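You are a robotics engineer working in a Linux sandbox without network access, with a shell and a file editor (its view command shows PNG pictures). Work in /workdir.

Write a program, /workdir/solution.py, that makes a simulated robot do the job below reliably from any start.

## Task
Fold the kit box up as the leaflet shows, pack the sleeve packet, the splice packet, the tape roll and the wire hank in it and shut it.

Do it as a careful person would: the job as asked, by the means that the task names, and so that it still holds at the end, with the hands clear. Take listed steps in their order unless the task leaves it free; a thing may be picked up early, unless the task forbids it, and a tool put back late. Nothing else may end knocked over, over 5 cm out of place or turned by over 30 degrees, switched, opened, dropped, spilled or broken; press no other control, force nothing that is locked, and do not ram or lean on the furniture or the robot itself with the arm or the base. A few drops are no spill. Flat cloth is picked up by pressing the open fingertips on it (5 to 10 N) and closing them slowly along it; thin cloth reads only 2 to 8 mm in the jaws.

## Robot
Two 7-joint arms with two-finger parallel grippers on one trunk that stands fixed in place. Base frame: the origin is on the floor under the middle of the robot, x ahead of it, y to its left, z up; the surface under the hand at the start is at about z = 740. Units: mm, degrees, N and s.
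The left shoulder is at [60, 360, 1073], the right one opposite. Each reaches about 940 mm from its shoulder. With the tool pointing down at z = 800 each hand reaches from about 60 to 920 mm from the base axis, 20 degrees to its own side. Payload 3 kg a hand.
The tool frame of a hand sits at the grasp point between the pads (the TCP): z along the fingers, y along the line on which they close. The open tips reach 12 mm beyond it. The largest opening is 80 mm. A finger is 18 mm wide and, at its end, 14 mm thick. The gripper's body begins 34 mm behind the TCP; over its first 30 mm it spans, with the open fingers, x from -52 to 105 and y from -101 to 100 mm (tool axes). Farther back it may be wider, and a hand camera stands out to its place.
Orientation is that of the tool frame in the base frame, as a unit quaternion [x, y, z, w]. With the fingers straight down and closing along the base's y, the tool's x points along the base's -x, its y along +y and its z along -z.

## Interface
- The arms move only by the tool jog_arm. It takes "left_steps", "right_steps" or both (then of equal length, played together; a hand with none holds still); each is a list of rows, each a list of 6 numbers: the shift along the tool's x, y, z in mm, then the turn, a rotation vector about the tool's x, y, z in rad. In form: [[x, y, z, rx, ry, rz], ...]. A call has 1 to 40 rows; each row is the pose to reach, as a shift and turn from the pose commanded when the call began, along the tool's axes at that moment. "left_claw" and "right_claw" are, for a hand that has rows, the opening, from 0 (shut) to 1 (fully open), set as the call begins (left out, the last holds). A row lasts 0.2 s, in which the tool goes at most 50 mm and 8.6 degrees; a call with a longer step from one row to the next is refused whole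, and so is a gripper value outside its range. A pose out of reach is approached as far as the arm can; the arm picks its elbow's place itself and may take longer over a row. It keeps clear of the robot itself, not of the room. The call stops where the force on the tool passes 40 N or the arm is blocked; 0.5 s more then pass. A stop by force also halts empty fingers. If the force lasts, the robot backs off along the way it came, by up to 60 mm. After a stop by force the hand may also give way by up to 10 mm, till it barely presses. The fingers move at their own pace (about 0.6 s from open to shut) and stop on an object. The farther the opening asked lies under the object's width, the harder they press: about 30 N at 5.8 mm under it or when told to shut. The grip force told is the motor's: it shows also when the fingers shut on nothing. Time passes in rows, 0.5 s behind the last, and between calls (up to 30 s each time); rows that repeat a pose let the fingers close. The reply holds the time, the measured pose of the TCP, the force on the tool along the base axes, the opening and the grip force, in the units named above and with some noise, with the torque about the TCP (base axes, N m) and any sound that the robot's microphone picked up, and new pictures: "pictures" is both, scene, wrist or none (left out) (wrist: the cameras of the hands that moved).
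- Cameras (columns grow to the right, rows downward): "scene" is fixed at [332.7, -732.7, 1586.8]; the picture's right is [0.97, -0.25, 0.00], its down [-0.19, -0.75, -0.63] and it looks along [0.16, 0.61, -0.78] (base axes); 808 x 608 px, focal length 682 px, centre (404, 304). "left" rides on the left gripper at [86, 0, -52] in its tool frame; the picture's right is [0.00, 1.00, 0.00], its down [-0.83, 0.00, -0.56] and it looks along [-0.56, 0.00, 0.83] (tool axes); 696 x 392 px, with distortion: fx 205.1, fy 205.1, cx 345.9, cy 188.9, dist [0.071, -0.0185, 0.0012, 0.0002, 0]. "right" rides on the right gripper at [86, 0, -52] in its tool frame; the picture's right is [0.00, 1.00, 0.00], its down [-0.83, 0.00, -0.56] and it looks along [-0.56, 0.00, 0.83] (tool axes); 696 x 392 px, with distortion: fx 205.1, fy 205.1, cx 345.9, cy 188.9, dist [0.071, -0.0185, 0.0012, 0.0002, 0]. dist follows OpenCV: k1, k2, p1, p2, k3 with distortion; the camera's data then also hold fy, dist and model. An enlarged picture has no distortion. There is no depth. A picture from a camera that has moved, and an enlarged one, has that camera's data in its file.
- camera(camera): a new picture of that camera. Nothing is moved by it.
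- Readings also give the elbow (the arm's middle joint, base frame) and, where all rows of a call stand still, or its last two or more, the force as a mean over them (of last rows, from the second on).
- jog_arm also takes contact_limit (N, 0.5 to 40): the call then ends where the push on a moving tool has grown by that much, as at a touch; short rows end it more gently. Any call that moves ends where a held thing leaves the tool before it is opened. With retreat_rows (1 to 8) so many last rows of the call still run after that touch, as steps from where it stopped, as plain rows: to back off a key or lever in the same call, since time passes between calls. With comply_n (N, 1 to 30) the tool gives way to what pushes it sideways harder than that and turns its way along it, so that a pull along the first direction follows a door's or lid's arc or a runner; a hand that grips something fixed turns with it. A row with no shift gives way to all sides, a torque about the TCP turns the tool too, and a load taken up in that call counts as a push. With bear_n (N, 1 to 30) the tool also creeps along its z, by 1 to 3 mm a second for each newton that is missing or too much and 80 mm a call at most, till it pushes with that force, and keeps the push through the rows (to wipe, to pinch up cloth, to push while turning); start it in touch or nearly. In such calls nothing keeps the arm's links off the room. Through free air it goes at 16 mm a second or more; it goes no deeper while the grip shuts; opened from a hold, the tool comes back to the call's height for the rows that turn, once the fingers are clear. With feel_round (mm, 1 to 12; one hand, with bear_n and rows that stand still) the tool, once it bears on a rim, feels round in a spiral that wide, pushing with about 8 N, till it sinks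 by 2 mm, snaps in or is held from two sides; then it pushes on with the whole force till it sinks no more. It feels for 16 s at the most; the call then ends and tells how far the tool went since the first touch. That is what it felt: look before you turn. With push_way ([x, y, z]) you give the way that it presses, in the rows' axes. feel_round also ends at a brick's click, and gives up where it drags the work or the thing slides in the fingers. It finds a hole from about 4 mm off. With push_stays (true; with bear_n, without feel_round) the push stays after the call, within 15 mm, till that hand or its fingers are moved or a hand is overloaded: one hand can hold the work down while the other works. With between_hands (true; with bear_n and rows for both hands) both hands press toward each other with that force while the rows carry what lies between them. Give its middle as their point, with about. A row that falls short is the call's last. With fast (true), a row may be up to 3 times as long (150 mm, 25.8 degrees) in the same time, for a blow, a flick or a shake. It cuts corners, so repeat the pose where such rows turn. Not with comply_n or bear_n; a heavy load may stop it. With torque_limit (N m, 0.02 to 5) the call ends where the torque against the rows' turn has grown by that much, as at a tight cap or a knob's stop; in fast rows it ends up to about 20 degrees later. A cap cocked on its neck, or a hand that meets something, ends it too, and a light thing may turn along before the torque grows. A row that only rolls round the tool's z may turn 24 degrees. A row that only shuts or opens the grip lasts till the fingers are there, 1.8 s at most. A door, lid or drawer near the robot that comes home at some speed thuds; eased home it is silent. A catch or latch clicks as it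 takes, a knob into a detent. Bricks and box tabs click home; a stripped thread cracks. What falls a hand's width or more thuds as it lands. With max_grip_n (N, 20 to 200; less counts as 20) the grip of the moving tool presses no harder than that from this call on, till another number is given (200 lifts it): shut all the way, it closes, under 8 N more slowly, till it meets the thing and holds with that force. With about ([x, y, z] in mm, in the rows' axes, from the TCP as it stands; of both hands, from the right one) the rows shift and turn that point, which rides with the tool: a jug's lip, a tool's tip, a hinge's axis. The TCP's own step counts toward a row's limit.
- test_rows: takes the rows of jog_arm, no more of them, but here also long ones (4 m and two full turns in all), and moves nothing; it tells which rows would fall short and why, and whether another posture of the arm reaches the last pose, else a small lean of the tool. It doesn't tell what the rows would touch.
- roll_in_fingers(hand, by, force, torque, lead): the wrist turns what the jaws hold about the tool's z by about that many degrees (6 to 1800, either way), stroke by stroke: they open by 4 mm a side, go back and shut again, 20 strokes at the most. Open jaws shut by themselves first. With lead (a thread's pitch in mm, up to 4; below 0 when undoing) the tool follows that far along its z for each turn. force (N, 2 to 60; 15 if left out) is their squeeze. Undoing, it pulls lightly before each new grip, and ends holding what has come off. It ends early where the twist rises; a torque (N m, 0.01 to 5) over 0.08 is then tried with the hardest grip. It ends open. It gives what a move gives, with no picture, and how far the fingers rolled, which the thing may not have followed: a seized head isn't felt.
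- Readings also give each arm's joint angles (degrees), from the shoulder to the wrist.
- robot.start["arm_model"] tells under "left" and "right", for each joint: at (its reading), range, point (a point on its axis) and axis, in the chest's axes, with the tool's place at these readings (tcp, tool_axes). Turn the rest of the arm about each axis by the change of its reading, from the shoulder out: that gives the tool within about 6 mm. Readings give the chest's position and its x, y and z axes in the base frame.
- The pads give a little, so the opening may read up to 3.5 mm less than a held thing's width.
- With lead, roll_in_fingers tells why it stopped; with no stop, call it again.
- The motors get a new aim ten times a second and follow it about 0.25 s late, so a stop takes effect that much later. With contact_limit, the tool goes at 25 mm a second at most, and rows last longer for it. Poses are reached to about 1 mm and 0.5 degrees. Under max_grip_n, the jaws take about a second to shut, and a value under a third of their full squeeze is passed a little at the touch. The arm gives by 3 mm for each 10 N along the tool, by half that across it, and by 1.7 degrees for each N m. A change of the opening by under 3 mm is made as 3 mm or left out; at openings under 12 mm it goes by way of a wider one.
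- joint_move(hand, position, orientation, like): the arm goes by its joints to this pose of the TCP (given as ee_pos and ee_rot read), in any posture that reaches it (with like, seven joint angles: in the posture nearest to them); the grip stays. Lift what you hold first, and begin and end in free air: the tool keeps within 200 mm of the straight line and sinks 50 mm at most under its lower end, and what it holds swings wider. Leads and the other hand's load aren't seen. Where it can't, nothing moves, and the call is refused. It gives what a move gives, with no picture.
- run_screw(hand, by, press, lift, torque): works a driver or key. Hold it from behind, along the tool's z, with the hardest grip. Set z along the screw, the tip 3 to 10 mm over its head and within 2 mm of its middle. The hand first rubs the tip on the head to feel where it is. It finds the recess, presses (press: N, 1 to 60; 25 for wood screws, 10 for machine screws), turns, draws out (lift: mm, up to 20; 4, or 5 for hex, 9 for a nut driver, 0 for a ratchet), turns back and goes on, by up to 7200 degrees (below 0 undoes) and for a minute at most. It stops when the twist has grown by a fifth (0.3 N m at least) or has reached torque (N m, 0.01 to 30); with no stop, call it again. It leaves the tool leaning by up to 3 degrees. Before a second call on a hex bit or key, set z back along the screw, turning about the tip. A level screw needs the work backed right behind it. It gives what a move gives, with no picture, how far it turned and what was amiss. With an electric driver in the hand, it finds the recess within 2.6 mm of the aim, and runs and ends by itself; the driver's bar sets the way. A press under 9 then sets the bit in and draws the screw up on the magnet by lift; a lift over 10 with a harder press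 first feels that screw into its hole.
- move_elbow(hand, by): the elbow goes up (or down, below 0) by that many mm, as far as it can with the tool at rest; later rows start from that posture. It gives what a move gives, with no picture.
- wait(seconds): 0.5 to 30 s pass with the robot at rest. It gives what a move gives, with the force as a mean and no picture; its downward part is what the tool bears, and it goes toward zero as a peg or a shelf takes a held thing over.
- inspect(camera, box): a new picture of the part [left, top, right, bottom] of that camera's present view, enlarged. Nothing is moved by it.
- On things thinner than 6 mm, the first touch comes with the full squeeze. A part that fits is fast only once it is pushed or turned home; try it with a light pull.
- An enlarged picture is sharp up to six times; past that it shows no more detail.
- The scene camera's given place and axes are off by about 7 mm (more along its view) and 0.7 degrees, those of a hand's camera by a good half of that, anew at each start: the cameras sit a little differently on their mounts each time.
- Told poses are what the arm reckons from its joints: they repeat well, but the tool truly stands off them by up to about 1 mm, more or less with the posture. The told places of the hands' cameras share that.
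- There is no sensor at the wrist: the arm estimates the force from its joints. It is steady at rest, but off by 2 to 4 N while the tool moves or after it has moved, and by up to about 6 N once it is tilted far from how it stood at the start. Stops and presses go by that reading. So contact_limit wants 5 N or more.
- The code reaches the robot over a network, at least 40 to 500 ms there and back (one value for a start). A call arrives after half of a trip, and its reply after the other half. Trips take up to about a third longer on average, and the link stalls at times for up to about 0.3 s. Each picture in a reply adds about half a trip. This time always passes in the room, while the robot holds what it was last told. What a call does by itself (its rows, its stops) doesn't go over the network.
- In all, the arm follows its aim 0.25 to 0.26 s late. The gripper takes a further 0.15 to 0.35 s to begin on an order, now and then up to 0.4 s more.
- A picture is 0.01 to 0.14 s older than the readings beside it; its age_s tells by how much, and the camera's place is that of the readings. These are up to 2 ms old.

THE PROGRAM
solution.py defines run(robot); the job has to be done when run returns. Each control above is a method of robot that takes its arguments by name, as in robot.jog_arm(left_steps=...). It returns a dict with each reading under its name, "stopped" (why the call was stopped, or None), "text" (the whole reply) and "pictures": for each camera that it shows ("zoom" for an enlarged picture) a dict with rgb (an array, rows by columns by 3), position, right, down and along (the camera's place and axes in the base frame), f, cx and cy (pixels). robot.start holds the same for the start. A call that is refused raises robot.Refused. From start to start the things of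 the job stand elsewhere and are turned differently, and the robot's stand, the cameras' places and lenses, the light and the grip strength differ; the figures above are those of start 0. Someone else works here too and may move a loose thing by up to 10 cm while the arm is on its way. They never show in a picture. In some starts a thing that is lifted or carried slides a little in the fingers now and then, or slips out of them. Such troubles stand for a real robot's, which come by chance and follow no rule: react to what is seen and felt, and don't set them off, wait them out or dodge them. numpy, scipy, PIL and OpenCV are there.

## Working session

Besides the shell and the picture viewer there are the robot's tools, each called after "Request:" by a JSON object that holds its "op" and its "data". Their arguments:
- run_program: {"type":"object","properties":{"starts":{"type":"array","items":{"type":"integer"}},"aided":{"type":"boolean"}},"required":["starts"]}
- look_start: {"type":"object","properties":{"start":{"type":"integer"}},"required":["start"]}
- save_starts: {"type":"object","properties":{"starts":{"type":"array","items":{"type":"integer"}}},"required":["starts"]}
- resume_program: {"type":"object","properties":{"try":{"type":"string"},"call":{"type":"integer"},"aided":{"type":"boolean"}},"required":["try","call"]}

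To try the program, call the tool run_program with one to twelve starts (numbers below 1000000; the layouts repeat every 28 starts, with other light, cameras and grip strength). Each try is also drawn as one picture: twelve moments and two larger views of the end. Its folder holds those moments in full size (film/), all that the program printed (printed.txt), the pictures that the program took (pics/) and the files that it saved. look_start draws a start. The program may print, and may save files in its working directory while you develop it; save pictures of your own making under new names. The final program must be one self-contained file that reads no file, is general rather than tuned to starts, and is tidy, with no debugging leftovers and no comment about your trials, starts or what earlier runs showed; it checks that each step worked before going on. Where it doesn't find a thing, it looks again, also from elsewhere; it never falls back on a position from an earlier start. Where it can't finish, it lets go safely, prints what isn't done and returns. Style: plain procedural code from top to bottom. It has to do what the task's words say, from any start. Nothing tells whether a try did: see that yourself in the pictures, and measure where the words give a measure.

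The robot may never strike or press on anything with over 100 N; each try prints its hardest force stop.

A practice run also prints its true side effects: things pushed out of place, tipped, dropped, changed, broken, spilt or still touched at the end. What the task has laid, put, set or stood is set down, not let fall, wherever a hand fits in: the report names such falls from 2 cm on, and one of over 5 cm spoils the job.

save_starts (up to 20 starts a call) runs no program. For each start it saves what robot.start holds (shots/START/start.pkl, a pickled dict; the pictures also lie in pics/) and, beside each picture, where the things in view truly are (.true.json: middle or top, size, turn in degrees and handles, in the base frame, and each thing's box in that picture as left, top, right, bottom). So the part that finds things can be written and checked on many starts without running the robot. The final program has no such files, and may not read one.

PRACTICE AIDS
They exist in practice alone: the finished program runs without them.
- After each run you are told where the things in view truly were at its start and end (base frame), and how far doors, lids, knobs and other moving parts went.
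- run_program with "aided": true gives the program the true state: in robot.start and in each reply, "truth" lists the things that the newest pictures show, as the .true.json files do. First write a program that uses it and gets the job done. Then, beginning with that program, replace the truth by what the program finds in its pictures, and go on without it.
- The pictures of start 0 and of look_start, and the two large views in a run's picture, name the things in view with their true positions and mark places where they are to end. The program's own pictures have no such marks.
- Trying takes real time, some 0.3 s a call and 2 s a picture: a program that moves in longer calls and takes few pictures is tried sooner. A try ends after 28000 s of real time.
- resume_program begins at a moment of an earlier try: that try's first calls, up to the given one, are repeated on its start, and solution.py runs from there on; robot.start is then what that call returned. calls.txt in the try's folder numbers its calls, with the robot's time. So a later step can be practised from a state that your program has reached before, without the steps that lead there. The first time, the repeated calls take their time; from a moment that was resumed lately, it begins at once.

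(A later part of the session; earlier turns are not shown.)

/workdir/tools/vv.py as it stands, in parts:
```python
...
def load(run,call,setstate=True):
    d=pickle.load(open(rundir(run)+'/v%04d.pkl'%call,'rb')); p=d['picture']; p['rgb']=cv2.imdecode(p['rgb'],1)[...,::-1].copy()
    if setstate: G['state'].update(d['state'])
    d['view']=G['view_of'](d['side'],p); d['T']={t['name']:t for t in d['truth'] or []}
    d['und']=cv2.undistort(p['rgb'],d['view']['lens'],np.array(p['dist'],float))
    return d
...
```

```bash
cd /workdir && cat src/10_see.py
```

```text
# ---------------------------------------------------------------- pictures

def view_of(side, picture):
    """A hand camera's picture without distortion, sorted into colours."""
    lens = np.array([[picture['f'], 0, picture['cx']], [0, picture.get('fy', picture['f']), picture['cy']], [0, 0, 1.0]])
    view = dict(side=side, picture=picture, lens=lens, position=np.array(picture['position'], float),
                axes=np.array([picture['right'], picture['down'], picture['along']], float).T)
    rgb = cv2.undistort(picture['rgb'].astype(np.float32), lens, np.array(picture.get('dist', np.zeros(5)), float))
    red, green, blue = cv2.split(cv2.GaussianBlur(rgb, (0, 0), 0.7) + 8)
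    cast = state['cast'][side]
    a, b = np.log(red / green) - cast[0], np.log(blue / green) - cast[1]
    # Bright card drives the red channel to its limit; what is cut off there is told by the blue.
    a = np.where(red > 252, np.maximum(a, np.clip(-0.7 * b, 0, 0.2)), a)
    from_edge = on_table(view, np.argwhere(green)[:, ::-1], 0)[:, 0].reshape(green.shape) - state['edge']
    white = (abs(a) < 0.1) & (abs(b) < 0.12) & (a - b < 0.15) & (green > 85) | (green > 240) & (blue > 240)
    table = (a < -0.07) & (b < 0.03) & (green > 9) & (green < 255) | white & (abs(from_edge) < 18)
    _, labels, stats, _ = cv2.connectedComponentsWithStats(table.astype(np.uint8))
    return dict(view, hue=np.dstack([a, b]), warm=rgb[..., 0] * np.exp(-cast[0]) - rgb[..., 1], light=green, vivid=-a - b,
                from_edge=from_edge, white=white, table=table, bare=table & (stats[labels, cv2.CC_STAT_AREA] > 2000),
                card=(a > 0.05) & (b < -0.07) & (a + b > -0.4) & (a + b < 0.2) & (red > 35) & ~white,
                red=(a > 0.3) & (a + b > 0.25) & (red > 45),
                yellow=(a > -0.08) & (a + b < -0.5) & (red > 45),
                blue=(b > 0.2) & (b - a > 0.5) & (blue > 40))


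def balance(view):
    """Learn a camera's colour cast from the card, which is the warmest large thing before the robot."""
    pixels, _ = project(view, np.array([[(x, y, TABLE) for x in range(380, 760, 10) for y in range(-350, 350, 10)]]))
    hues = sample(view['hue'], pixels)[sample(view['light'], pixels) > 20]
    warmth = hues @ [1, -1]
    a, b = np.median(hues[warmth >= np.percentile(warmth, 80)], 0)
    blue = (b + 0.24) / 2
    state['cast'][view['side']] += [a + 0.7 * (b - blue), blue]


def snapshot(hand):
    side = side_of(hand)
    return view_of(side, state['robot'].camera(camera=side)['pictures'][side])


def camera_of(view):
    """The camera's place and axes, corrected for how it sits on its mount."""
    mount = state['model'][view['side']]
    return view['position'] + view['axes'] @ mount[:3], view['axes'] @ cv2.Rodrigues(np.radians(mount[3:6]))[0]


def project(view, points):
    """Pixels of points of the base frame, and which of them lie before the camera."""
    position, axes = camera_of(view)
    local = (points - position) @ axes
    return (local / np.maximum(local[..., 2:], 15) @ view['lens'].T)[..., :2], local[..., 2] > 15


def on_table(view, pixels, height):
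    position, axes = camera_of(view)
    rays = np.c_[pixels, np.ones(len(pixels))] @ np.linalg.inv(view['lens']).T @ axes.T
    return position + rays * (TABLE + height - position[2]) / np.minimum(rays[:, 2:], -0.01)


def sample(image, pixels):
    return cv2.remap(image.astype(np.float32), pixels.astype(np.float32), None, cv2.INTER_LINEAR)


def grown(mask, size):
    return cv2.dilate(mask.astype(np.uint8), np.ones((size, size))) > 0


# ---------------------------------------------------------------- the box as a model

def both_sides(*corners):
    return list(corners) + [(-x, y) for x, y in reversed(corners)]


def panel(parent, hinge, axis, sense, corners):
    """A convex piece of the flat blank, with points and directions along its rim."""
    corners = np.c_[corners, np.zeros(len(corners))]
    rim, ways = [], []
    for start, end in zip(corners, np.roll(corners, -1, 0)):
        length = np.linalg.norm(end - start)
        count = int(length // 7)
        rim += [start + (end - start) * (i + 0.5) / count for i in range(count)]
        ways += [(end - start) / length] * count
    return dict(parent=parent, hinge=np.array([*hinge, 1.5]), axis=axis, sense=sense,
                corners=corners, rim=np.array(rim), ways=np.array(ways))


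def blank_panels():
    panels = {
        'floor': panel(None, (0, 0), 'x', 0, both_sides((91.5, -96.6), (91.5, 96.6))),
        'front wall': panel('floor', (0, -96.6), 'x', -1, both_sides((93, -149.6), (93, -96.6))),
        'wall top': panel('front wall', (0, -149.6), 'x', -1, both_sides((90, -156.3), (90, -149.6))),
        'inner wall': panel('wall top', (0, -156.3), 'x', -1, both_sides((86.5, -208.5), (89.4, -156.3))),
        'back wall': panel('floor', (0, 96.6), 'x', 1, both_sides((91.5, 96.6), (91.5, 149.5))),
        'lid': panel('back wall', (0, 149.5), 'x', 1, both_sides((87, 149.5), (87, 332.6))),
        'flap': panel('lid', (0, 332.6), 'x', 1, both_sides((82, 332.6), (70, 377)))}
    for s in (NEAR, FAR):
        outward = np.array([s, 1])
        wing = [(87, 156), (104, 162), (117, 177), (127, 195), (132, 207), (132, 307.5), (87, 326)]
        panels['wing', s] = panel('lid', (s * 87, 0), 'y', -s, outward * wing)
        panels['tab', s] = panel('inner wall', (0, 0), 'x', 0, outward * [(31, -208), (33, -211.5), (67, -211.5), (69, -208)])
        panels['side', s] = panel('floor', (s * 91.5, 0), 'y', -s, outward * [(91.5, -93.2), (145, -93.2), (145, 93.2), (91.5, 93.2)])
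        for e in END.values():
            ear = np.array([s, e]) * [(94.5, 93.2), (143.2, 93.2), (143.2, 134), (128, 153.2), (94.5, 153.2)]
            panels['ear', s, e] = panel(('side', s), (0, e * 93.2), 'x', e, ear)
    return panels


PANELS = blank_panels()


def fold(name):
    return state['model'][name][0]


def expect(folds):
    state['model'].update({name: np.array(degrees, float, ndmin=1) for name, degrees in folds.items()})


def panel_frames():
    """For each panel, the shift and turn that take it from the flat blank into the base frame."""
    frames = {None: box_frame()}
    for name, part in PANELS.items():
        shift, turn = frames[part['parent']]
        bend = rot(part['axis'], part['sense'] * fold(name))
        frames[name] = shift + turn @ (part['hinge'] - bend @ part['hinge']), turn @ bend
    return frames


def shadow(view, frames):
    """The pixels that the model covers."""
    covered = np.zeros(view['warm'].shape, np.uint8)
    for name, part in PANELS.items():
        shift, turn = frames[name]
        points = np.r_[part['corners'], part['rim']]
        pixels, ahead = project(view, np.r_[points, points + [0, 0, 3]] @ turn.T + shift)
        if ahead.any():
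            cv2.fillConvexPoly(covered, cv2.convexHull(np.round(pixels[ahead] * 8).astype(np.int32)), 1, shift=3)
    return covered


def overlap(views):
    """How many pixels under the model show card, and how many show the bare table."""
    frames = panel_frames()
    masks = [shadow(view, frames) > 0 for view in views]
    return [sum(np.count_nonzero(view[colour] & mask) for view, mask in zip(views, masks)) for colour in ('card', 'bare')]


def match_outline(view, reach):
    """Points of the model's outline, each with the pixel close by at which card gives way to table."""
    frames = panel_frames()
    covered = shadow(view, frames)
    found = []
    for index, (name, part) in enumerate(PANELS.items()):
        shift, turn = frames[name]
        rim = part['rim']
        middle = np.broadcast_to(part['corners'].mean(0), rim.shape)
        (under, over, further, inside), ahead = project(view, np.array([rim, rim + [0, 0, 3], rim + part['ways'], middle]) @ turn.T + shift)
        normal = (further - under)[:, ::-1] * [1, -1]
        normal *= np.sign((normal * (under - inside)).sum(1, keepdims=True)) / (np.linalg.norm(normal, axis=1, keepdims=True) + 1e-9)
        upper = (normal * (over - under)).sum(1, keepdims=True) > 0
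        found.append(np.c_[np.full(len(rim), index), rim + upper * [0, 0, 3], np.where(upper, over, under), normal][ahead.all(0)])
    found = np.vstack(found + [np.zeros(8)])
    found = found[sample(covered, found[:, None, 4:6] + np.array([[2.0], [4.0]]) * found[:, None, 6:]).max(1) < 0.5]
    if not len(found):
        return found
    offsets = np.arange(-reach - 2.5, reach + 2.6, 0.5)
    lines = found[:, None, 4:6] + offsets[:, None] * found[:, None, 6:]
    warm = sample(view['warm'], lines)
    step = (sample(view['card'], lines)[:, :-10] > 0.5) * (sample(view['table'], lines)[:, 10:] > 0.5) * (warm[:, 3:-7] - warm[:, 7:-3])
    best = step.argmax(1)
    ramp = np.take_along_axis(warm, best[:, None] + np.arange(11), 1)
    share = (ramp - ramp[:, -1:]) / np.maximum(ramp[:, :1] - ramp[:, -1:], 1)
    found[:, 4:6] += (offsets[best] + 0.5 * share.sum(1) - 0.25)[:, None] * found[:, 6:]
    return found[step.max(1) > 4]


def fit_box(views, free, reaches=(12, 6, 3, 3)):
    """Fit the free parts of the model (each with its likely error) to the outline in the views.

    Gives the number of outline points that agree with the result."""
    model = state['model']
    start = np.concatenate([model[name] for name in free])
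    spread = np.concatenate([np.broadcast_to(free[name], model[name].shape) for name in free]).astype(float)
    cuts = np.cumsum([len(model[name]) for name in free])[:-1]

    def misfit(change, matches):
        model.update(zip(free, np.split(start + change * spread, cuts)))
        frames = panel_frames()
        shifts, turns = (np.array([frames[name][i] for name in PANELS]) for i in (0, 1))
        errors = [0.5 * change]
        for view, found in zip(views, matches):
            part = found[:, 0].astype(int)
            pixels = project(view, np.einsum('nij,nj->ni', turns[part], found[:, 1:4]) + shifts[part])[0]
            errors.append(((pixels - found[:, 4:6]) * found[:, 6:]).sum(1) + model[view['side']][6])
        return np.concatenate(errors)

    change = np.zeros(len(start))
    for reach in reaches:
        matches = [match_outline(view, reach) for view in views]
        change = least_squares(misfit, change, args=(matches,), bounds=(-3, 3), loss='cauchy', f_scale=reach / 4, max_nfev=12).x
        errors = misfit(change, matches)[len(start):]
    return int((abs(errors) < 1).sum())


def contrast(views, name):
    """How much darker an upright panel is just inside its rim than just outside."""
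    part = PANELS[name]
    shift, turn = panel_frames()[name]
    inward = (part['corners'].mean(0) - part['rim']) / 10
    points = (np.array([part['rim'] - inward, part['rim'] + inward]) + [0, 0, 1.5]) @ turn.T + shift
    return sum(np.subtract(*np.log1p(sample(view['light'], project(view, points)[0]))).clip(-0.5, 0.5).sum() for view in views)


def scan(choices, score):
    """Of all combinations of the given values, keep the one for which the model scores best."""
    combinations = [dict(zip(choices, values)) for values in itertools.product(*choices.values())]
    scores = []
    for combination in combinations:
        expect(combination)
        scores.append(score())
    expect(combinations[int(np.argmax(scores))])


# ---------------------------------------------------------------- the table from above

CELL = 5.0
PLAN = np.stack(np.meshgrid(np.arange(100, 1150, CELL), np.arange(-850, 850, CELL), indexing='ij'), -1)


def from_above(views, colour):
    """For each spot of the table, the share of the views that show this colour there."""
    points = np.dstack([PLAN, np.full(PLAN.shape[:2], TABLE)])
    votes, voters = 0, 0.02
    for view in views:
        pixels, ahead = project(view, points)
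        rays = view['position'] - points
        weight = ahead * (rays[..., 2] / np.linalg.norm(rays, axis=2)) ** 2
        votes += weight * sample(view[colour], pixels)
        voters += weight * sample(view['table'] | view['card'] | view['white'] | view['blue'], pixels)
    return (votes / voters).astype(np.float32)


def stencil(polygons, turn, size):
    image = np.zeros((2 * size + 1, 2 * size + 1), np.float32)
    for corners in polygons:
        cells = (np.array(corners)[:, :2] @ turn[:2, :2].T / CELL + size)[:, ::-1]
        cv2.fillConvexPoly(image, np.round(cells * 8).astype(np.int32), 1, shift=3)
    return image


def best_spot(evidence, pattern, allowed=True):
    scores = allowed * cv2.filter2D(evidence, -1, pattern, borderType=cv2.BORDER_CONSTANT) / abs(pattern).sum()
    cell = np.unravel_index(scores.argmax(), scores.shape)
    return float(scores[cell]), *PLAN[cell]


def find_blank(views):
    """Search the whole table for the flat blank."""
    evidence = from_above(views, 'card') - from_above(views, 'table')
    spots = []
    for yaw in range(-90, 270, 4):
        shape = stencil([part['corners'] for part in PANELS.values()], rot('z', yaw), 84)
        spots.append((*best_spot(evidence, 2 * shape - cv2.dilate(shape, np.ones((9, 9)))), yaw))
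    score, x, y, yaw = max(spots)
    state['mirror'] = 1 if yaw < 90 else -1
    state['model']['place'] = np.array([x, y, wrap(yaw, 180)])
    return score > 0.5 and fit_box(views, {'place': (20, 20, 5)}, (12, 8, 8)) > 30


def find_leaflet(views):
    """The middle and the turn of the line on which the leaflet stands."""
    x, y, _ = np.moveaxis(local(np.dstack([PLAN, np.full(PLAN.shape[:2], TABLE)]), state['model']['place']), 2, 0)
    blank = (abs(x) < 155) & (abs(y - 85 * state['mirror']) < 305)
    evidence = from_above(views, 'white') - from_above(views, 'table') + np.where(blank, -1, 1) * from_above(views, 'card')
    on_top = (abs(PLAN[..., 0] - state['edge'] - 400) < 200) & (abs(PLAN[..., 1] - np.mean(state['ends'])) < TABLE_LENGTH / 2 - 200)
    spots = []
    for yaw in range(-40, 41):
        sheet = stencil([[(3, -207), (18, -207), (18, 207), (3, 207)]], rot('z', yaw), 56)
        around = stencil([[(-18, -245), (18, -245), (18, 245), (-18, 245)]], rot('z', yaw), 56)
        spots.append((*best_spot(evidence, 2 * sheet - around, on_top), yaw))
    score, *state['leaflet'] = max(spots)
    return score > 0.45


def find_edge(views):
    """Where the bright strip on the table's near edge lies, and where it ends."""
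    white = from_above(views, 'white')
    ridge = (white - np.maximum(np.roll(white, 5, 0), np.roll(white, -5, 0))) * (PLAN[..., 0] < state['model']['place'][0] - 40)
    scores = ridge[:, abs(PLAN[0, :, 1]) < 500].mean(1)
    best = scores.argmax()
    if scores[best] < 0.12:
        return False
    ys = PLAN[0, ridge[max(best - 2, 0):best + 3].max(0) > 0.1, 1]
    ys = max((ys[(ys >= y) & (ys <= y + TABLE_LENGTH)] for y in ys), key=len)
    state.update(edge=PLAN[best, 0, 0], ends=(ys.min(), ys.max()))
    return True


def find_bin(views):
    """For each spot of the table, how far off the nearest blue thing other than the splice packet is."""
    blue = from_above(views, 'blue') > 0.3
    packet = state['things'].get('splice packet')
    if packet is not None:
        blue &= np.linalg.norm(PLAN - packet[:2], axis=2) > 75
    blue = cv2.morphologyEx(blue.astype(np.uint8), cv2.MORPH_OPEN, np.ones((19, 19) if packet is None else (9, 9)))
    state['bin'] = np.minimum(cv2.distanceTransform(1 - blue, cv2.DIST_L2, 5), 200) * CELL


# ---------------------------------------------------------------- the things to pack

def solid(length, width, low, high, rounded=False):
    if rounded:
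        turns = np.radians(np.arange(7.5, 360, 15))
        plan = np.c_[np.sign(np.cos(turns)) * (length - width) + width * np.cos(turns), width * np.sin(turns)] / 2
    else:
        plan = np.array(both_sides((length, -width), (length, width))) / 2
    return np.array([(x, y, z) for x, y in plan for z in (low, high)])


# In the order of packing. Each lies lengthwise along X at its spot, which leaves the fingers room.
THINGS = {
    'tape roll': dict(colour='red', length=54, width=54, spot=(49, 14), shape=solid(54, 54, 0, 19, True)),
    'splice packet': dict(colour='blue', length=70, width=48, spot=(-42, 14), shape=solid(70, 48, 0, 21)),
    'sleeve packet': dict(colour='yellow', length=100, width=40, spot=(10, -37), shape=solid(100, 40, 0, 20)),
    'wire hank': dict(colour='wire', length=108, width=40, spot=(10, 67),
                      shape=np.r_[solid(103, 31, 4, 16, True), solid(22, 40, 2, 19)])}
BEARINGS = np.array(cos_sin(np.arange(0, 360, 15)))


def patches(view, colour):
    """The outlines of the patches of one colour that lie on the table or on the card."""
    if colour == 'wire':
        # The wire is a stronger green than the table and has a white band, unlike the floor and the table's edge.
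        green = view['table'] & (view['from_edge'] > 3)
        excess = green * (view['vivid'] - np.percentile(np.r_[view['vivid'][green], 0], 40))
        seen = excess > 0.38
        white = view['white'] & (view['from_edge'] > 14) & grown(seen, 41)
        band = white & ~view['table']
        masks = [seen | white, (excess > 0.7) | band | seen & grown(band, 13)]
    else:
        # A highlight bleaches the colour, so its pale shades, and whatever is neither table nor box, are tried as well.
        seen = view[colour]
        other = ~view['table'] & (view['light'] > 70) & ~grown(shadow(view, panel_frames()), 9)
        pale = view['hue'] @ dict(red=(1, 0.3), yellow=(0.5, -1), blue=(-0.5, 1))[colour] > 0.17
        masks = [seen, seen | other & pale, seen | other & (pale | (view['light'] > 250)), seen | other]
    for mask in masks:
        _, labels, stats, _ = cv2.connectedComponentsWithStats(grown(mask, 4).astype(np.uint8))
        for label in np.flatnonzero(stats[1:, cv2.CC_STAT_AREA] > 120) + 1:
            patch = labels == label
            banded = colour != 'wire' or 0.04 < view['white'][patch].mean() < 0.6
            if banded and seen[patch].mean() > 0.03 and (view['table'] | view['card'])[grown(patch, 15) & ~patch].mean() > 0.3:
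                yield cv2.convexHull(np.argwhere(patch & mask)[:, ::-1].astype(np.float32))[:, 0]


def sightings(view, name):
    """Each place (x, y, turn) where the thing's shape fits a patch of its colour, after the misfit in mm."""
    thing = THINGS[name]
    for outline in patches(view, thing['colour']):
        (x, y), (length, width), yaw = cv2.minAreaRect(on_table(view, outline, 12)[:, :2].astype(np.float32))
        if not (state['edge'] - 20 < x < state['edge'] + 650 and abs(y) < 800 and 0.6 < max(length, width) / thing['length'] < 2):
            continue

        def misfit(guess):
            # The last unknown is how far the camera sits off along its view.
            middle = [guess[0], guess[1], TABLE + ground(guess)] + guess[3] * view['axes'][:, 2]
            pixels = project(view, thing['shape'] @ rot('z', guess[2]).T + middle)[0]
            return np.r_[(pixels @ BEARINGS).max(0) - (outline @ BEARINGS).max(0), 0.7 * guess[3]]

        fit = min((least_squares(misfit, [x, y, start, 0], max_nfev=20) for start in (yaw, yaw + 90)), key=lambda f: f.cost)
        distance = np.linalg.norm(view['position'] - [x, y, TABLE])
        error = np.sqrt(np.mean(fit.fun ** 2)) * distance / view['lens'][0, 0]
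        if error < 3 + distance / 200:
            yield error + distance / 150, fit.x[:3]


def find_thing(views, name):
    found = [sighting for view in views for sighting in sightings(view, name)]
    if found:
        state['things'][name] = min(found, key=lambda sighting: sighting[0])[1]
    return bool(found)


def local(points, place):
    """Points of the base frame as seen from a place (x, y, turn) on the table."""
    return (points - [place[0], place[1], TABLE]) @ rot('z', place[2])


def ground(place):
    """The height of what a thing at this place lies on: the table or the card."""
    x, y, _ = local(np.array([place[0], place[1], TABLE]), state['model']['place'])
    return 3 if abs(x) < 92 and -97 < y * state['mirror'] < 333 else 0
```

```bash
cd /workdir && cat src/50_pack.py src/60_shut.py src/90_run.py; ls runs | tail -15; ls runs/082_start208; cat runs/082_start208/log.txt | tail -40
```

```text
# ---------------------------------------------------------------- packing

def in_tray(name):
    if name not in state['things']:
        return False
    x, y, _ = state['things'][name]
    return bool(abs(local(np.array([x, y, TABLE]), state['model']['place'])).max() < 85)


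def pack_thing(name):
    side, square = pick(name)
    if square:
        pose = at((*THINGS[name]['spot'], 12.5), DOWN)
        travel(side, raised(pose, 62), 80, mm=30)
        set_down(side, name, pose)
        release(side)
        state['things'][name] = np.r_[pose[0][:2], state['model']['place'][2]]
    else:
        put_aside(side, name, state['model']['place'])
    stand_by(side)


def pack():
    for _ in range(12):
        todo = [name for name in THINGS if not in_tray(name)]
        if not todo:
            return
        for side in SIDES:
            stand_by(side)
        if not attempt(pack_thing, todo[0]):
            state['things'].pop(todo[0], None)
            for side in SIDES:
                stand_by(side)
        views = look()
        for name in THINGS:
            find_thing(views, name)
    raise RuntimeError('the ' + ' and the '.join(todo) + ' could not be packed')


# ---------------------------------------------------------------- shutting the lid

def hold_tray():
    if lid_slope() < 110:
        # Jaws that all but shut on the front wall put the tray exactly where it is taken to be.
        straddle_front()
        move({FRONT: still(FRONT, 4)}, jaws={FRONT: 12})
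        move({FRONT: still(FRONT, 3) + [raised(front_grip(), 70)]}, mm=15, jaws={FRONT: 40})
    hold_down(FRONT, 0, -87, 14, lean=40, jaws=50, top=56)


def leave_tray():
    move({FRONT: [at((0, -90, 72), across(FRONT, 40))]}, mm=10)
    move({FRONT: [at((0, -250, 85), across(FRONT, 28))]})
    sync(FRONT)


def prop_lid():
    """Raise the lid by its flap, so that the back wall's crease holds it off the table again."""
    slope = lid_slope() if lid_slope() > 5 else 1
    move({BACK: [at((0, 380, 130 + 4 * slope), DOWN), flap_grip(slope + 1, 58, 75)]}, jaws={BACK: 38 + 2 * slope})
    hold_tray()
    move({BACK: [flap_grip(slope, 58, 24)]}, mm=15)
    pinch(BACK, 0.8, 6, 20)
    move({BACK: [flap_grip(back, 58 - back / 6.5, 24 + back / 60) for back in np.linspace(slope, 84, 8)]}, mm=15)
    wait(5 + slope / 2)
    move({BACK: [flap_grip(back, 70 - back / 3.5, 25) for back in range(77, 30, -11)]}, mm=15)
    move({BACK: still(BACK, 4) + [flap_grip(33, 60, 90)]}, mm=15, jaws={BACK: 50})
    leave_tray()


def crease_lid():
    """Push the lid over with one finger behind its end, so that its crease takes a fold and it stays up."""
    def pose(back, lid, off=0, radius=160):
        slope = back + lid
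        return at(lid_point(back, lid, radius, 1.5 + off), along(np.interp(slope, (23, 65, 135, 175), (82, 40, 40, 0))), leading(70))

    lid = fold('lid')
    back = max(fold('back wall'), 19.5 - lid)
    start = pose(back, lid, 8)
    move({BACK: [at((0, 420, 280), along(30)), backed_off(start, 80)]}, jaws={BACK: 70})
    hold_tray()
    move({BACK: [start]}, mm=15)
    move({BACK: [pose(degrees, lid) for degrees in np.linspace(back, 90, 7)] + [pose(91, max(lid, degrees)) for degrees in (10, 20, 30, 38)]}, mm=12, deg=5)
    leave_tray()
    move({BACK: [pose(90, degrees) for degrees in (48, 58, 68, 78)]}, mm=10)
    wait(5)
    move({BACK: [pose(*step) for step in ((88, 68), (82, 60), (74, 54), (65, 49), (56, 44), (48, 40), (40, 36))]}, mm=12)
    move({BACK: [pose(36, 32, 15), backed_off(pose(36, 32, 15), 70)]}, mm=15)


def tuck():
    """Hold back wall and lid in the open jaws of one hand, push the flap in with the other and press the lid home."""
    def fork(back, lid, lean):
        # Starting low on the lid keeps the rear finger under the back wall's top edge, on which it would catch.
        radius = np.interp(lid, (42, 70), (65, 71))
        outer = FINGER * (lean < 180 - back - lid)
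        return at(lid_point(back, lid, radius + outer, 1.5), along(lean), trailing(80 + 2 * outer))

    def nudge(point):
        return at(point, across(FRONT, 28), (-9, 0, 12))

    move({BACK: [at((0, 320, 280), along(40)), at((0, 230, 118), along(50), trailing(80 + 2 * FINGER))]}, jaws={BACK: 80})
    hold_tray()
    move({BACK: [fork(*step) for step in ((40, 37, 50), (55, 38, 50), (70, 39, 50), (82, 40, 50), (90, 42, 50))]}, mm=10)
    leave_tray()
    move({BACK: [fork(*step) for step in ((90, 52, 42), (90, 63, 34), (90, 74, 27))]}, mm=5, deg=3)
    if force(BACK)[2] > 18:
        raise RuntimeError('the lid is caught on its way down')
    move({FRONT: [nudge(flap_point(90, 74, 45, 34, 1.5))]}, mm=15)
    move({FRONT: [nudge(flap_point(90, 74, flap, 34, 1.5)) for flap in (70, 88, 103)]}, mm=3)
    move({BACK: [fork(90, 78, 24)], FRONT: [nudge(flap_point(90, 78, 101, 32, 1.5))]}, mm=2)
    move({FRONT: [nudge((0, -100, 66)), nudge((0, -200, 100))]}, mm=10)
    move({BACK: [fork(90, 84, 18), fork(90, 92, 12)]}, mm=2, deg=2)
    wait(3)
    move({BACK: [at(where(BACK) + [0, by, by], along(12)) for by in (8, 60)]}, mm=10)


def press_lid():
    hold_down(FRONT, 0, -60, 10, jaws=50, top=55)
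    ease_off(FRONT)


def shut_lid():
    spread_elbows()
    for _ in range(10):
        slope = lid_slope()
        attempt(prop_lid if slope < 18 else crease_lid if slope < 68 else tuck if slope < 165 else press_lid)
        look_from_above()
        if lid_slope() > 155:
            look({'back wall': [88], 'lid': range(92, 60, -2)}, {'flap': range(90, 19, -10)})
            if lid_slope() > 176 and fold('flap') > 70:
                return
    raise RuntimeError('the lid does not stay shut')


def run(robot):
    state.update(robot=robot, reply=robot.start, aim={}, mirror=1, things={}, load=None, clicks=0, edge=0,
                 cast={side: np.zeros(2) for side in SIDES},
                 model={'place': np.zeros(3), 'left': np.zeros(7), 'right': np.zeros(7)})
    expect(dict.fromkeys(PANELS, 0))
    sync(*SIDES)
    steps = [(lay_out, 'laying the blank out'), (raise_sides, 'raising the side walls'), (turn_ears_in, 'turning the ears in'),
             (lock_front, 'locking the front wall'), (shape_lid, 'folding the back wall, the wings and the flap'),
             (pack, 'packing the things'), (shut_lid, 'shutting the lid')]
    for index, (step, _) in enumerate(steps):
        try:
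            step()
        except (RuntimeError, robot.Refused) as trouble:
            print(f"Stopped, as {trouble}. Not done: {', '.join(what for _, what in steps[index:])}.")
            let_go()
            return
    print('The kit box is folded, packed and shut.')
081_start170
081_start171
081_start172
081_start173
081_start180
082_start172
082_start202
082_start203
082_start204
082_start205
082_start206
082_start207
082_start208
082_start209
082_start210
c0000_lay_out.pkl
c0006_lay_out.pkl
c0022_lay_out.pkl
calls.txt
film
film.png
joints.txt
log.txt
pics
printed.txt
solution.py
trace.txt
v0002.pkl
v0003.pkl
v0005.pkl
v0006.pkl
v0009.pkl
v0021.pkl
v0022.pkl
v0025.pkl
  6    6 find_thing  tape roll [681 382 2] err[-2 3 0] d[-2 -0 0]
  6    6 find_thing  splice packet [338 -391 18] err[0 0 1] d[-2 -0 0]
  6    6 find_thing  sleeve packet [489 -333 67] err[-1 -2 1] d[-2 -0 0]
  6    6 find_thing  wire hank [367 382 32] err[-3 1 1] d[-2 -0 0]
  6    6 survey [507 121 -19] edge 260.0 ends [-620 625] leaf [675 105 -7] d[-2 -0 0]
  6    6 choose_grasp sleeve packet right [489 -333 67] [0, 0, 0, 0, 0, 0] d[-2 -0 0]
  9   13 find_thing  sleeve packet [488 -333 68] err[0 -2 0] d[-2 -0 0]
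 14   21 pick sleeve packet  d[-2 -0 0]
 14   21 choose_grasp sleeve packet right [558 -373 0] 0 [0, 0, 0, 0, 0, 0] d[-2 -0 0]
 14   21 choose_grasp sleeve packet right [572 -387 0] 0 [0, 0, 0, 0, 0, 0] d[-2 -0 0]
 17   29 put_aside right sleeve packet [448 80 0]  d[-2 -0 0]
 22   37 find_thing  tape roll [686 388 -15] err[-7 -3 0] d[-2 -0 0]
 22   37 find_thing  splice packet [338 -391 19] err[0 0 0] d[-2 -0 0]
 22   37 find_thing  sleeve packet [564 -380 180] err[-1 0 0] d[-2 -0 0]
 22   37 find_thing  wire hank [366 384 32] err[-2 -1 1] d[-2 -0 0]
 22   37 choose_grasp wire hank left [366 384 32] [0, 0, 0, 0, 0, 0] d[-1 -1 0]
 25   42 find_thing  wire hank [365 384 212] err[-1 -1 1] d[-1 -1 0]
 30   51 pick wire hank  d[-1 -1 0]
 30   51 choose_grasp wire hank left [333 373 0] 0 None d[-1 -1 0]
 30   51 choose_grasp wire hank left [333 388 0] 0 None d[-1 -1 0]
 30   51 choose_grasp wire hank left [333 403 0] 0 None d[-1 -1 0]
 30   51 choose_grasp wire hank left [333 418 0] 0 [0, 0, 0, 0, 0, 0] d[-1 -1 0]
 30   51 choose_grasp wire hank left [347 432 0] 0 [0, 0, 0, 0, 0, 0] d[-1 -1 0]
 32   56   STOP row 7 (left hand): changed by as much as was asked;
 33   58   SHORT left  row 7 (row 7: joint 4 at its end (1 is at the shoulder); short by 15.0 mm and 0.0 degrees)
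 33   58   FAIL put_aside left wire hank [448 80 0] RuntimeError('the left arm does not reach its pose') d[-1 -1 0] |f [-256.2 -232.0 50.5] F[1 -1 -1] w47.6 |b [4.6 371.0 299.8] F[-1 1 0] w79.8
 36   65   SHORT left  row 8 (row 8: joint 4 at its end (1 is at the shoulder); short by 12.0 mm and 0.0 degrees)
 38   69   SHORT left  row 5 (row 5: joint 4 at its end (1 is at the shoulder); short by 15.0 mm and 0.0 degrees)
 39   70   SHORT left  row 5 (row 5: joint 4 at its end (1 is at the shoulder); short by 15.0 mm and 0.0 degrees)
 39   70 let_go  d[-1 -1 0]
 40   71   SHORT left  row 1 (row 1: joint 4 at its end (1 is at the shoulder); short by 36.0 mm and 0.0 degrees)
 40   71   FAIL lay_out RuntimeError('the left arm does not reach its pose') d[-1 -1 0] |f [-256.4 -232.0 50.1] F[-1 0 0] w79.5 |b [13.7 396.3 326.6] F[0 1 1] w79.8
 42   74   SHORT left  row 5 (row 5: joint 4 at its end (1 is at the shoulder); short by 15.0 mm and 0.0 degrees)
 44   78   SHORT left  row 5 (row 5: joint 4 at its end (1 is at the shoulder); short by 15.0 mm and 0.0 degrees)
 45   80   SHORT left  row 5 (row 5: joint 4 at its end (1 is at the shoulder); short by 15.0 mm and 0.0 degrees)
 45   80 let_go  d[-1 -1 0]
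```

```bash
cd /workdir && sed -n 25,46p runs/082_start208/joints.txt | cut -c1-260; sed -n 28,42p runs/082_start208/calls.txt | cut -c1-330; cat tools/tr.sh; python - <<'E'
import pickle,glob
s=pickle.load(open(glob.glob('shots/*/start.pkl')[0],'rb'))
import pprint; pprint.pprint(s['arm_model']['left'],width=200)
E
```

```text
33 [-64 3 44 174 -22 5 2] [144 401 1386] [0 -36 20 154 14 61 10] [-64 -331 1374]
34 [-64 3 44 174 -22 5 2] [144 401 1386] [0 -36 20 154 14 61 10] [-64 -331 1374]
35 [-35 17 4 162 -78 1 47] [205 454 1350] [0 -36 20 154 14 61 10] [-64 -331 1374]
36 [-63 3 43 174 -22 5 2] [144 402 1386] [0 -36 20 154 14 61 10] [-64 -331 1374]
37 [-63 3 42 174 -23 5 2] [144 402 1386] [-1 -40 16 152 12 67 7] [-79 -333 1367]
38 [-63 3 42 174 -23 5 2] [144 402 1386] [-1 -39 16 152 12 67 7] [-79 -333 1367]
39 [-63 3 42 174 -23 5 2] [144 402 1386] [-1 -39 16 152 12 67 7] [-79 -333 1367]
40 [-63 3 42 174 -23 5 2] [144 402 1386] [-1 -39 17 152 12 66 7] [-77 -333 1368]
41 [-63 3 42 174 -23 5 2] [144 402 1386] [-1 -39 17 152 12 66 7] [-77 -333 1368]
42 [-63 3 42 174 -23 5 2] [144 402 1386] [-1 -39 17 152 12 66 7] [-77 -333 1368]
43 [-63 3 42 174 -23 5 2] [144 402 1386] [-3 -41 13 150 9 71 4] [-86 -335 1364]
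44 [-63 3 42 174 -23 5 2] [144 402 1386] [-3 -41 13 150 9 71 4] [-87 -335 1363]
45 [-63 3 42 174 -23 5 2] [144 402 1386] [-3 -41 13 150 9 71 4] [-87 -335 1363]
28 47.1 s jog_arm
29 50.1 s jog_arm
30 51.4 s jog_arm
31 53.5 s jog_arm
32 55.8 s jog_arm
33 58.3 s jog_arm
34 59.4 s wait
35 61.9 s jog_arm
36 64.6 s jog_arm
37 66.8 s jog_arm
38 68.7 s jog_arm
39 70.4 s jog_arm
40 71.2 s jog_arm
41 72.4 s wait
42 74.0 s jog_arm
#!/bin/bash
awk -v a=$2 -v b=$3 '$1>=a&&$1<=b' /workdir/runs/$1*/trace.txt | sed 's/  */ /g' | case "$4" in f) sed 's/|b.*//';; b) sed 's/|f[^|]*//';; *) cat;; esac
{'at': [11.53, 8.31, 6.26, 113.96, -1.03, 57.72, 18.44],
 'axis': [[0.0, 0.0, -1.0], [0.2, 0.9798, 0.0], [-0.1416, 0.0289, -0.9895], [0.3045, 0.9524, -0.0158], [-0.8032, 0.2656, 0.5332], [0.3137, 0.9495, -0.0006], [-0.0008, 0.0009, 1.0]],
 'point': [[60.0, 360.0, 0.0], [60.0, 360.0, 0.0], [104.8, 350.9, 312.7], [182.5, 325.8, 300.8], [533.1, 211.5, 165.9], [533.1, 211.5, 165.9], [616.8, 183.8, 59.0]],
 'range': [[-164.0, 164.0], [-99.0, 99.0], [-164.0, 164.0], [6.0, 174.0], [-164.0, 164.0], [-33.0, 179.0], [-209.0, 119.0]],
 'slides': [False, False, False, False, False, False, False],
 'tcp': [616.9, 183.7, -41.0],
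 'tool_axes': [[-1.0, -0.0028, -0.0008], [-0.0028, 1.0, -0.0009], [0.0008, -0.0009, -1.0]]}
```

View /workdir/runs/082_start208/film.png

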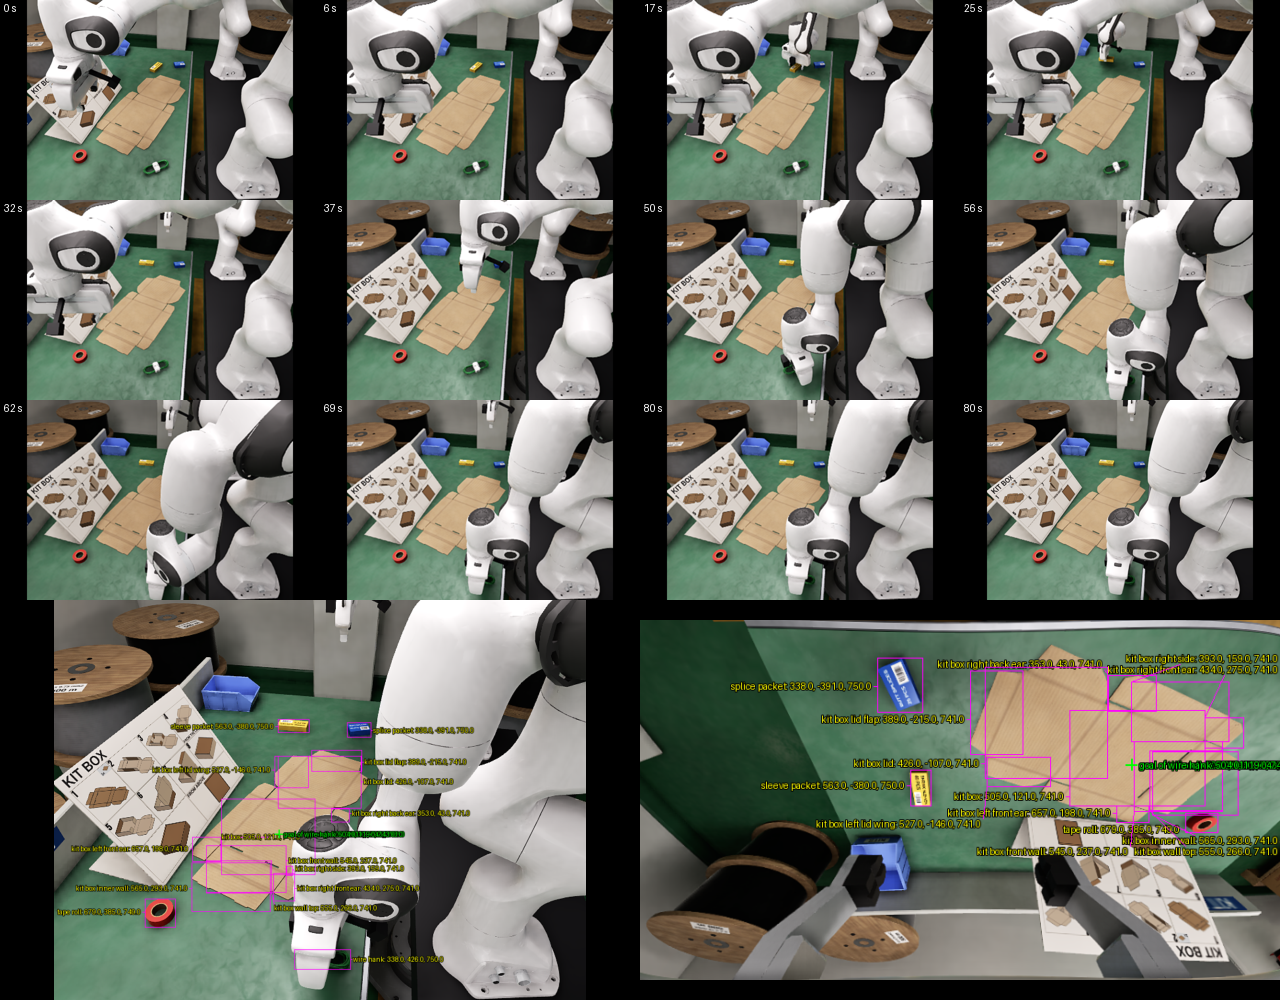

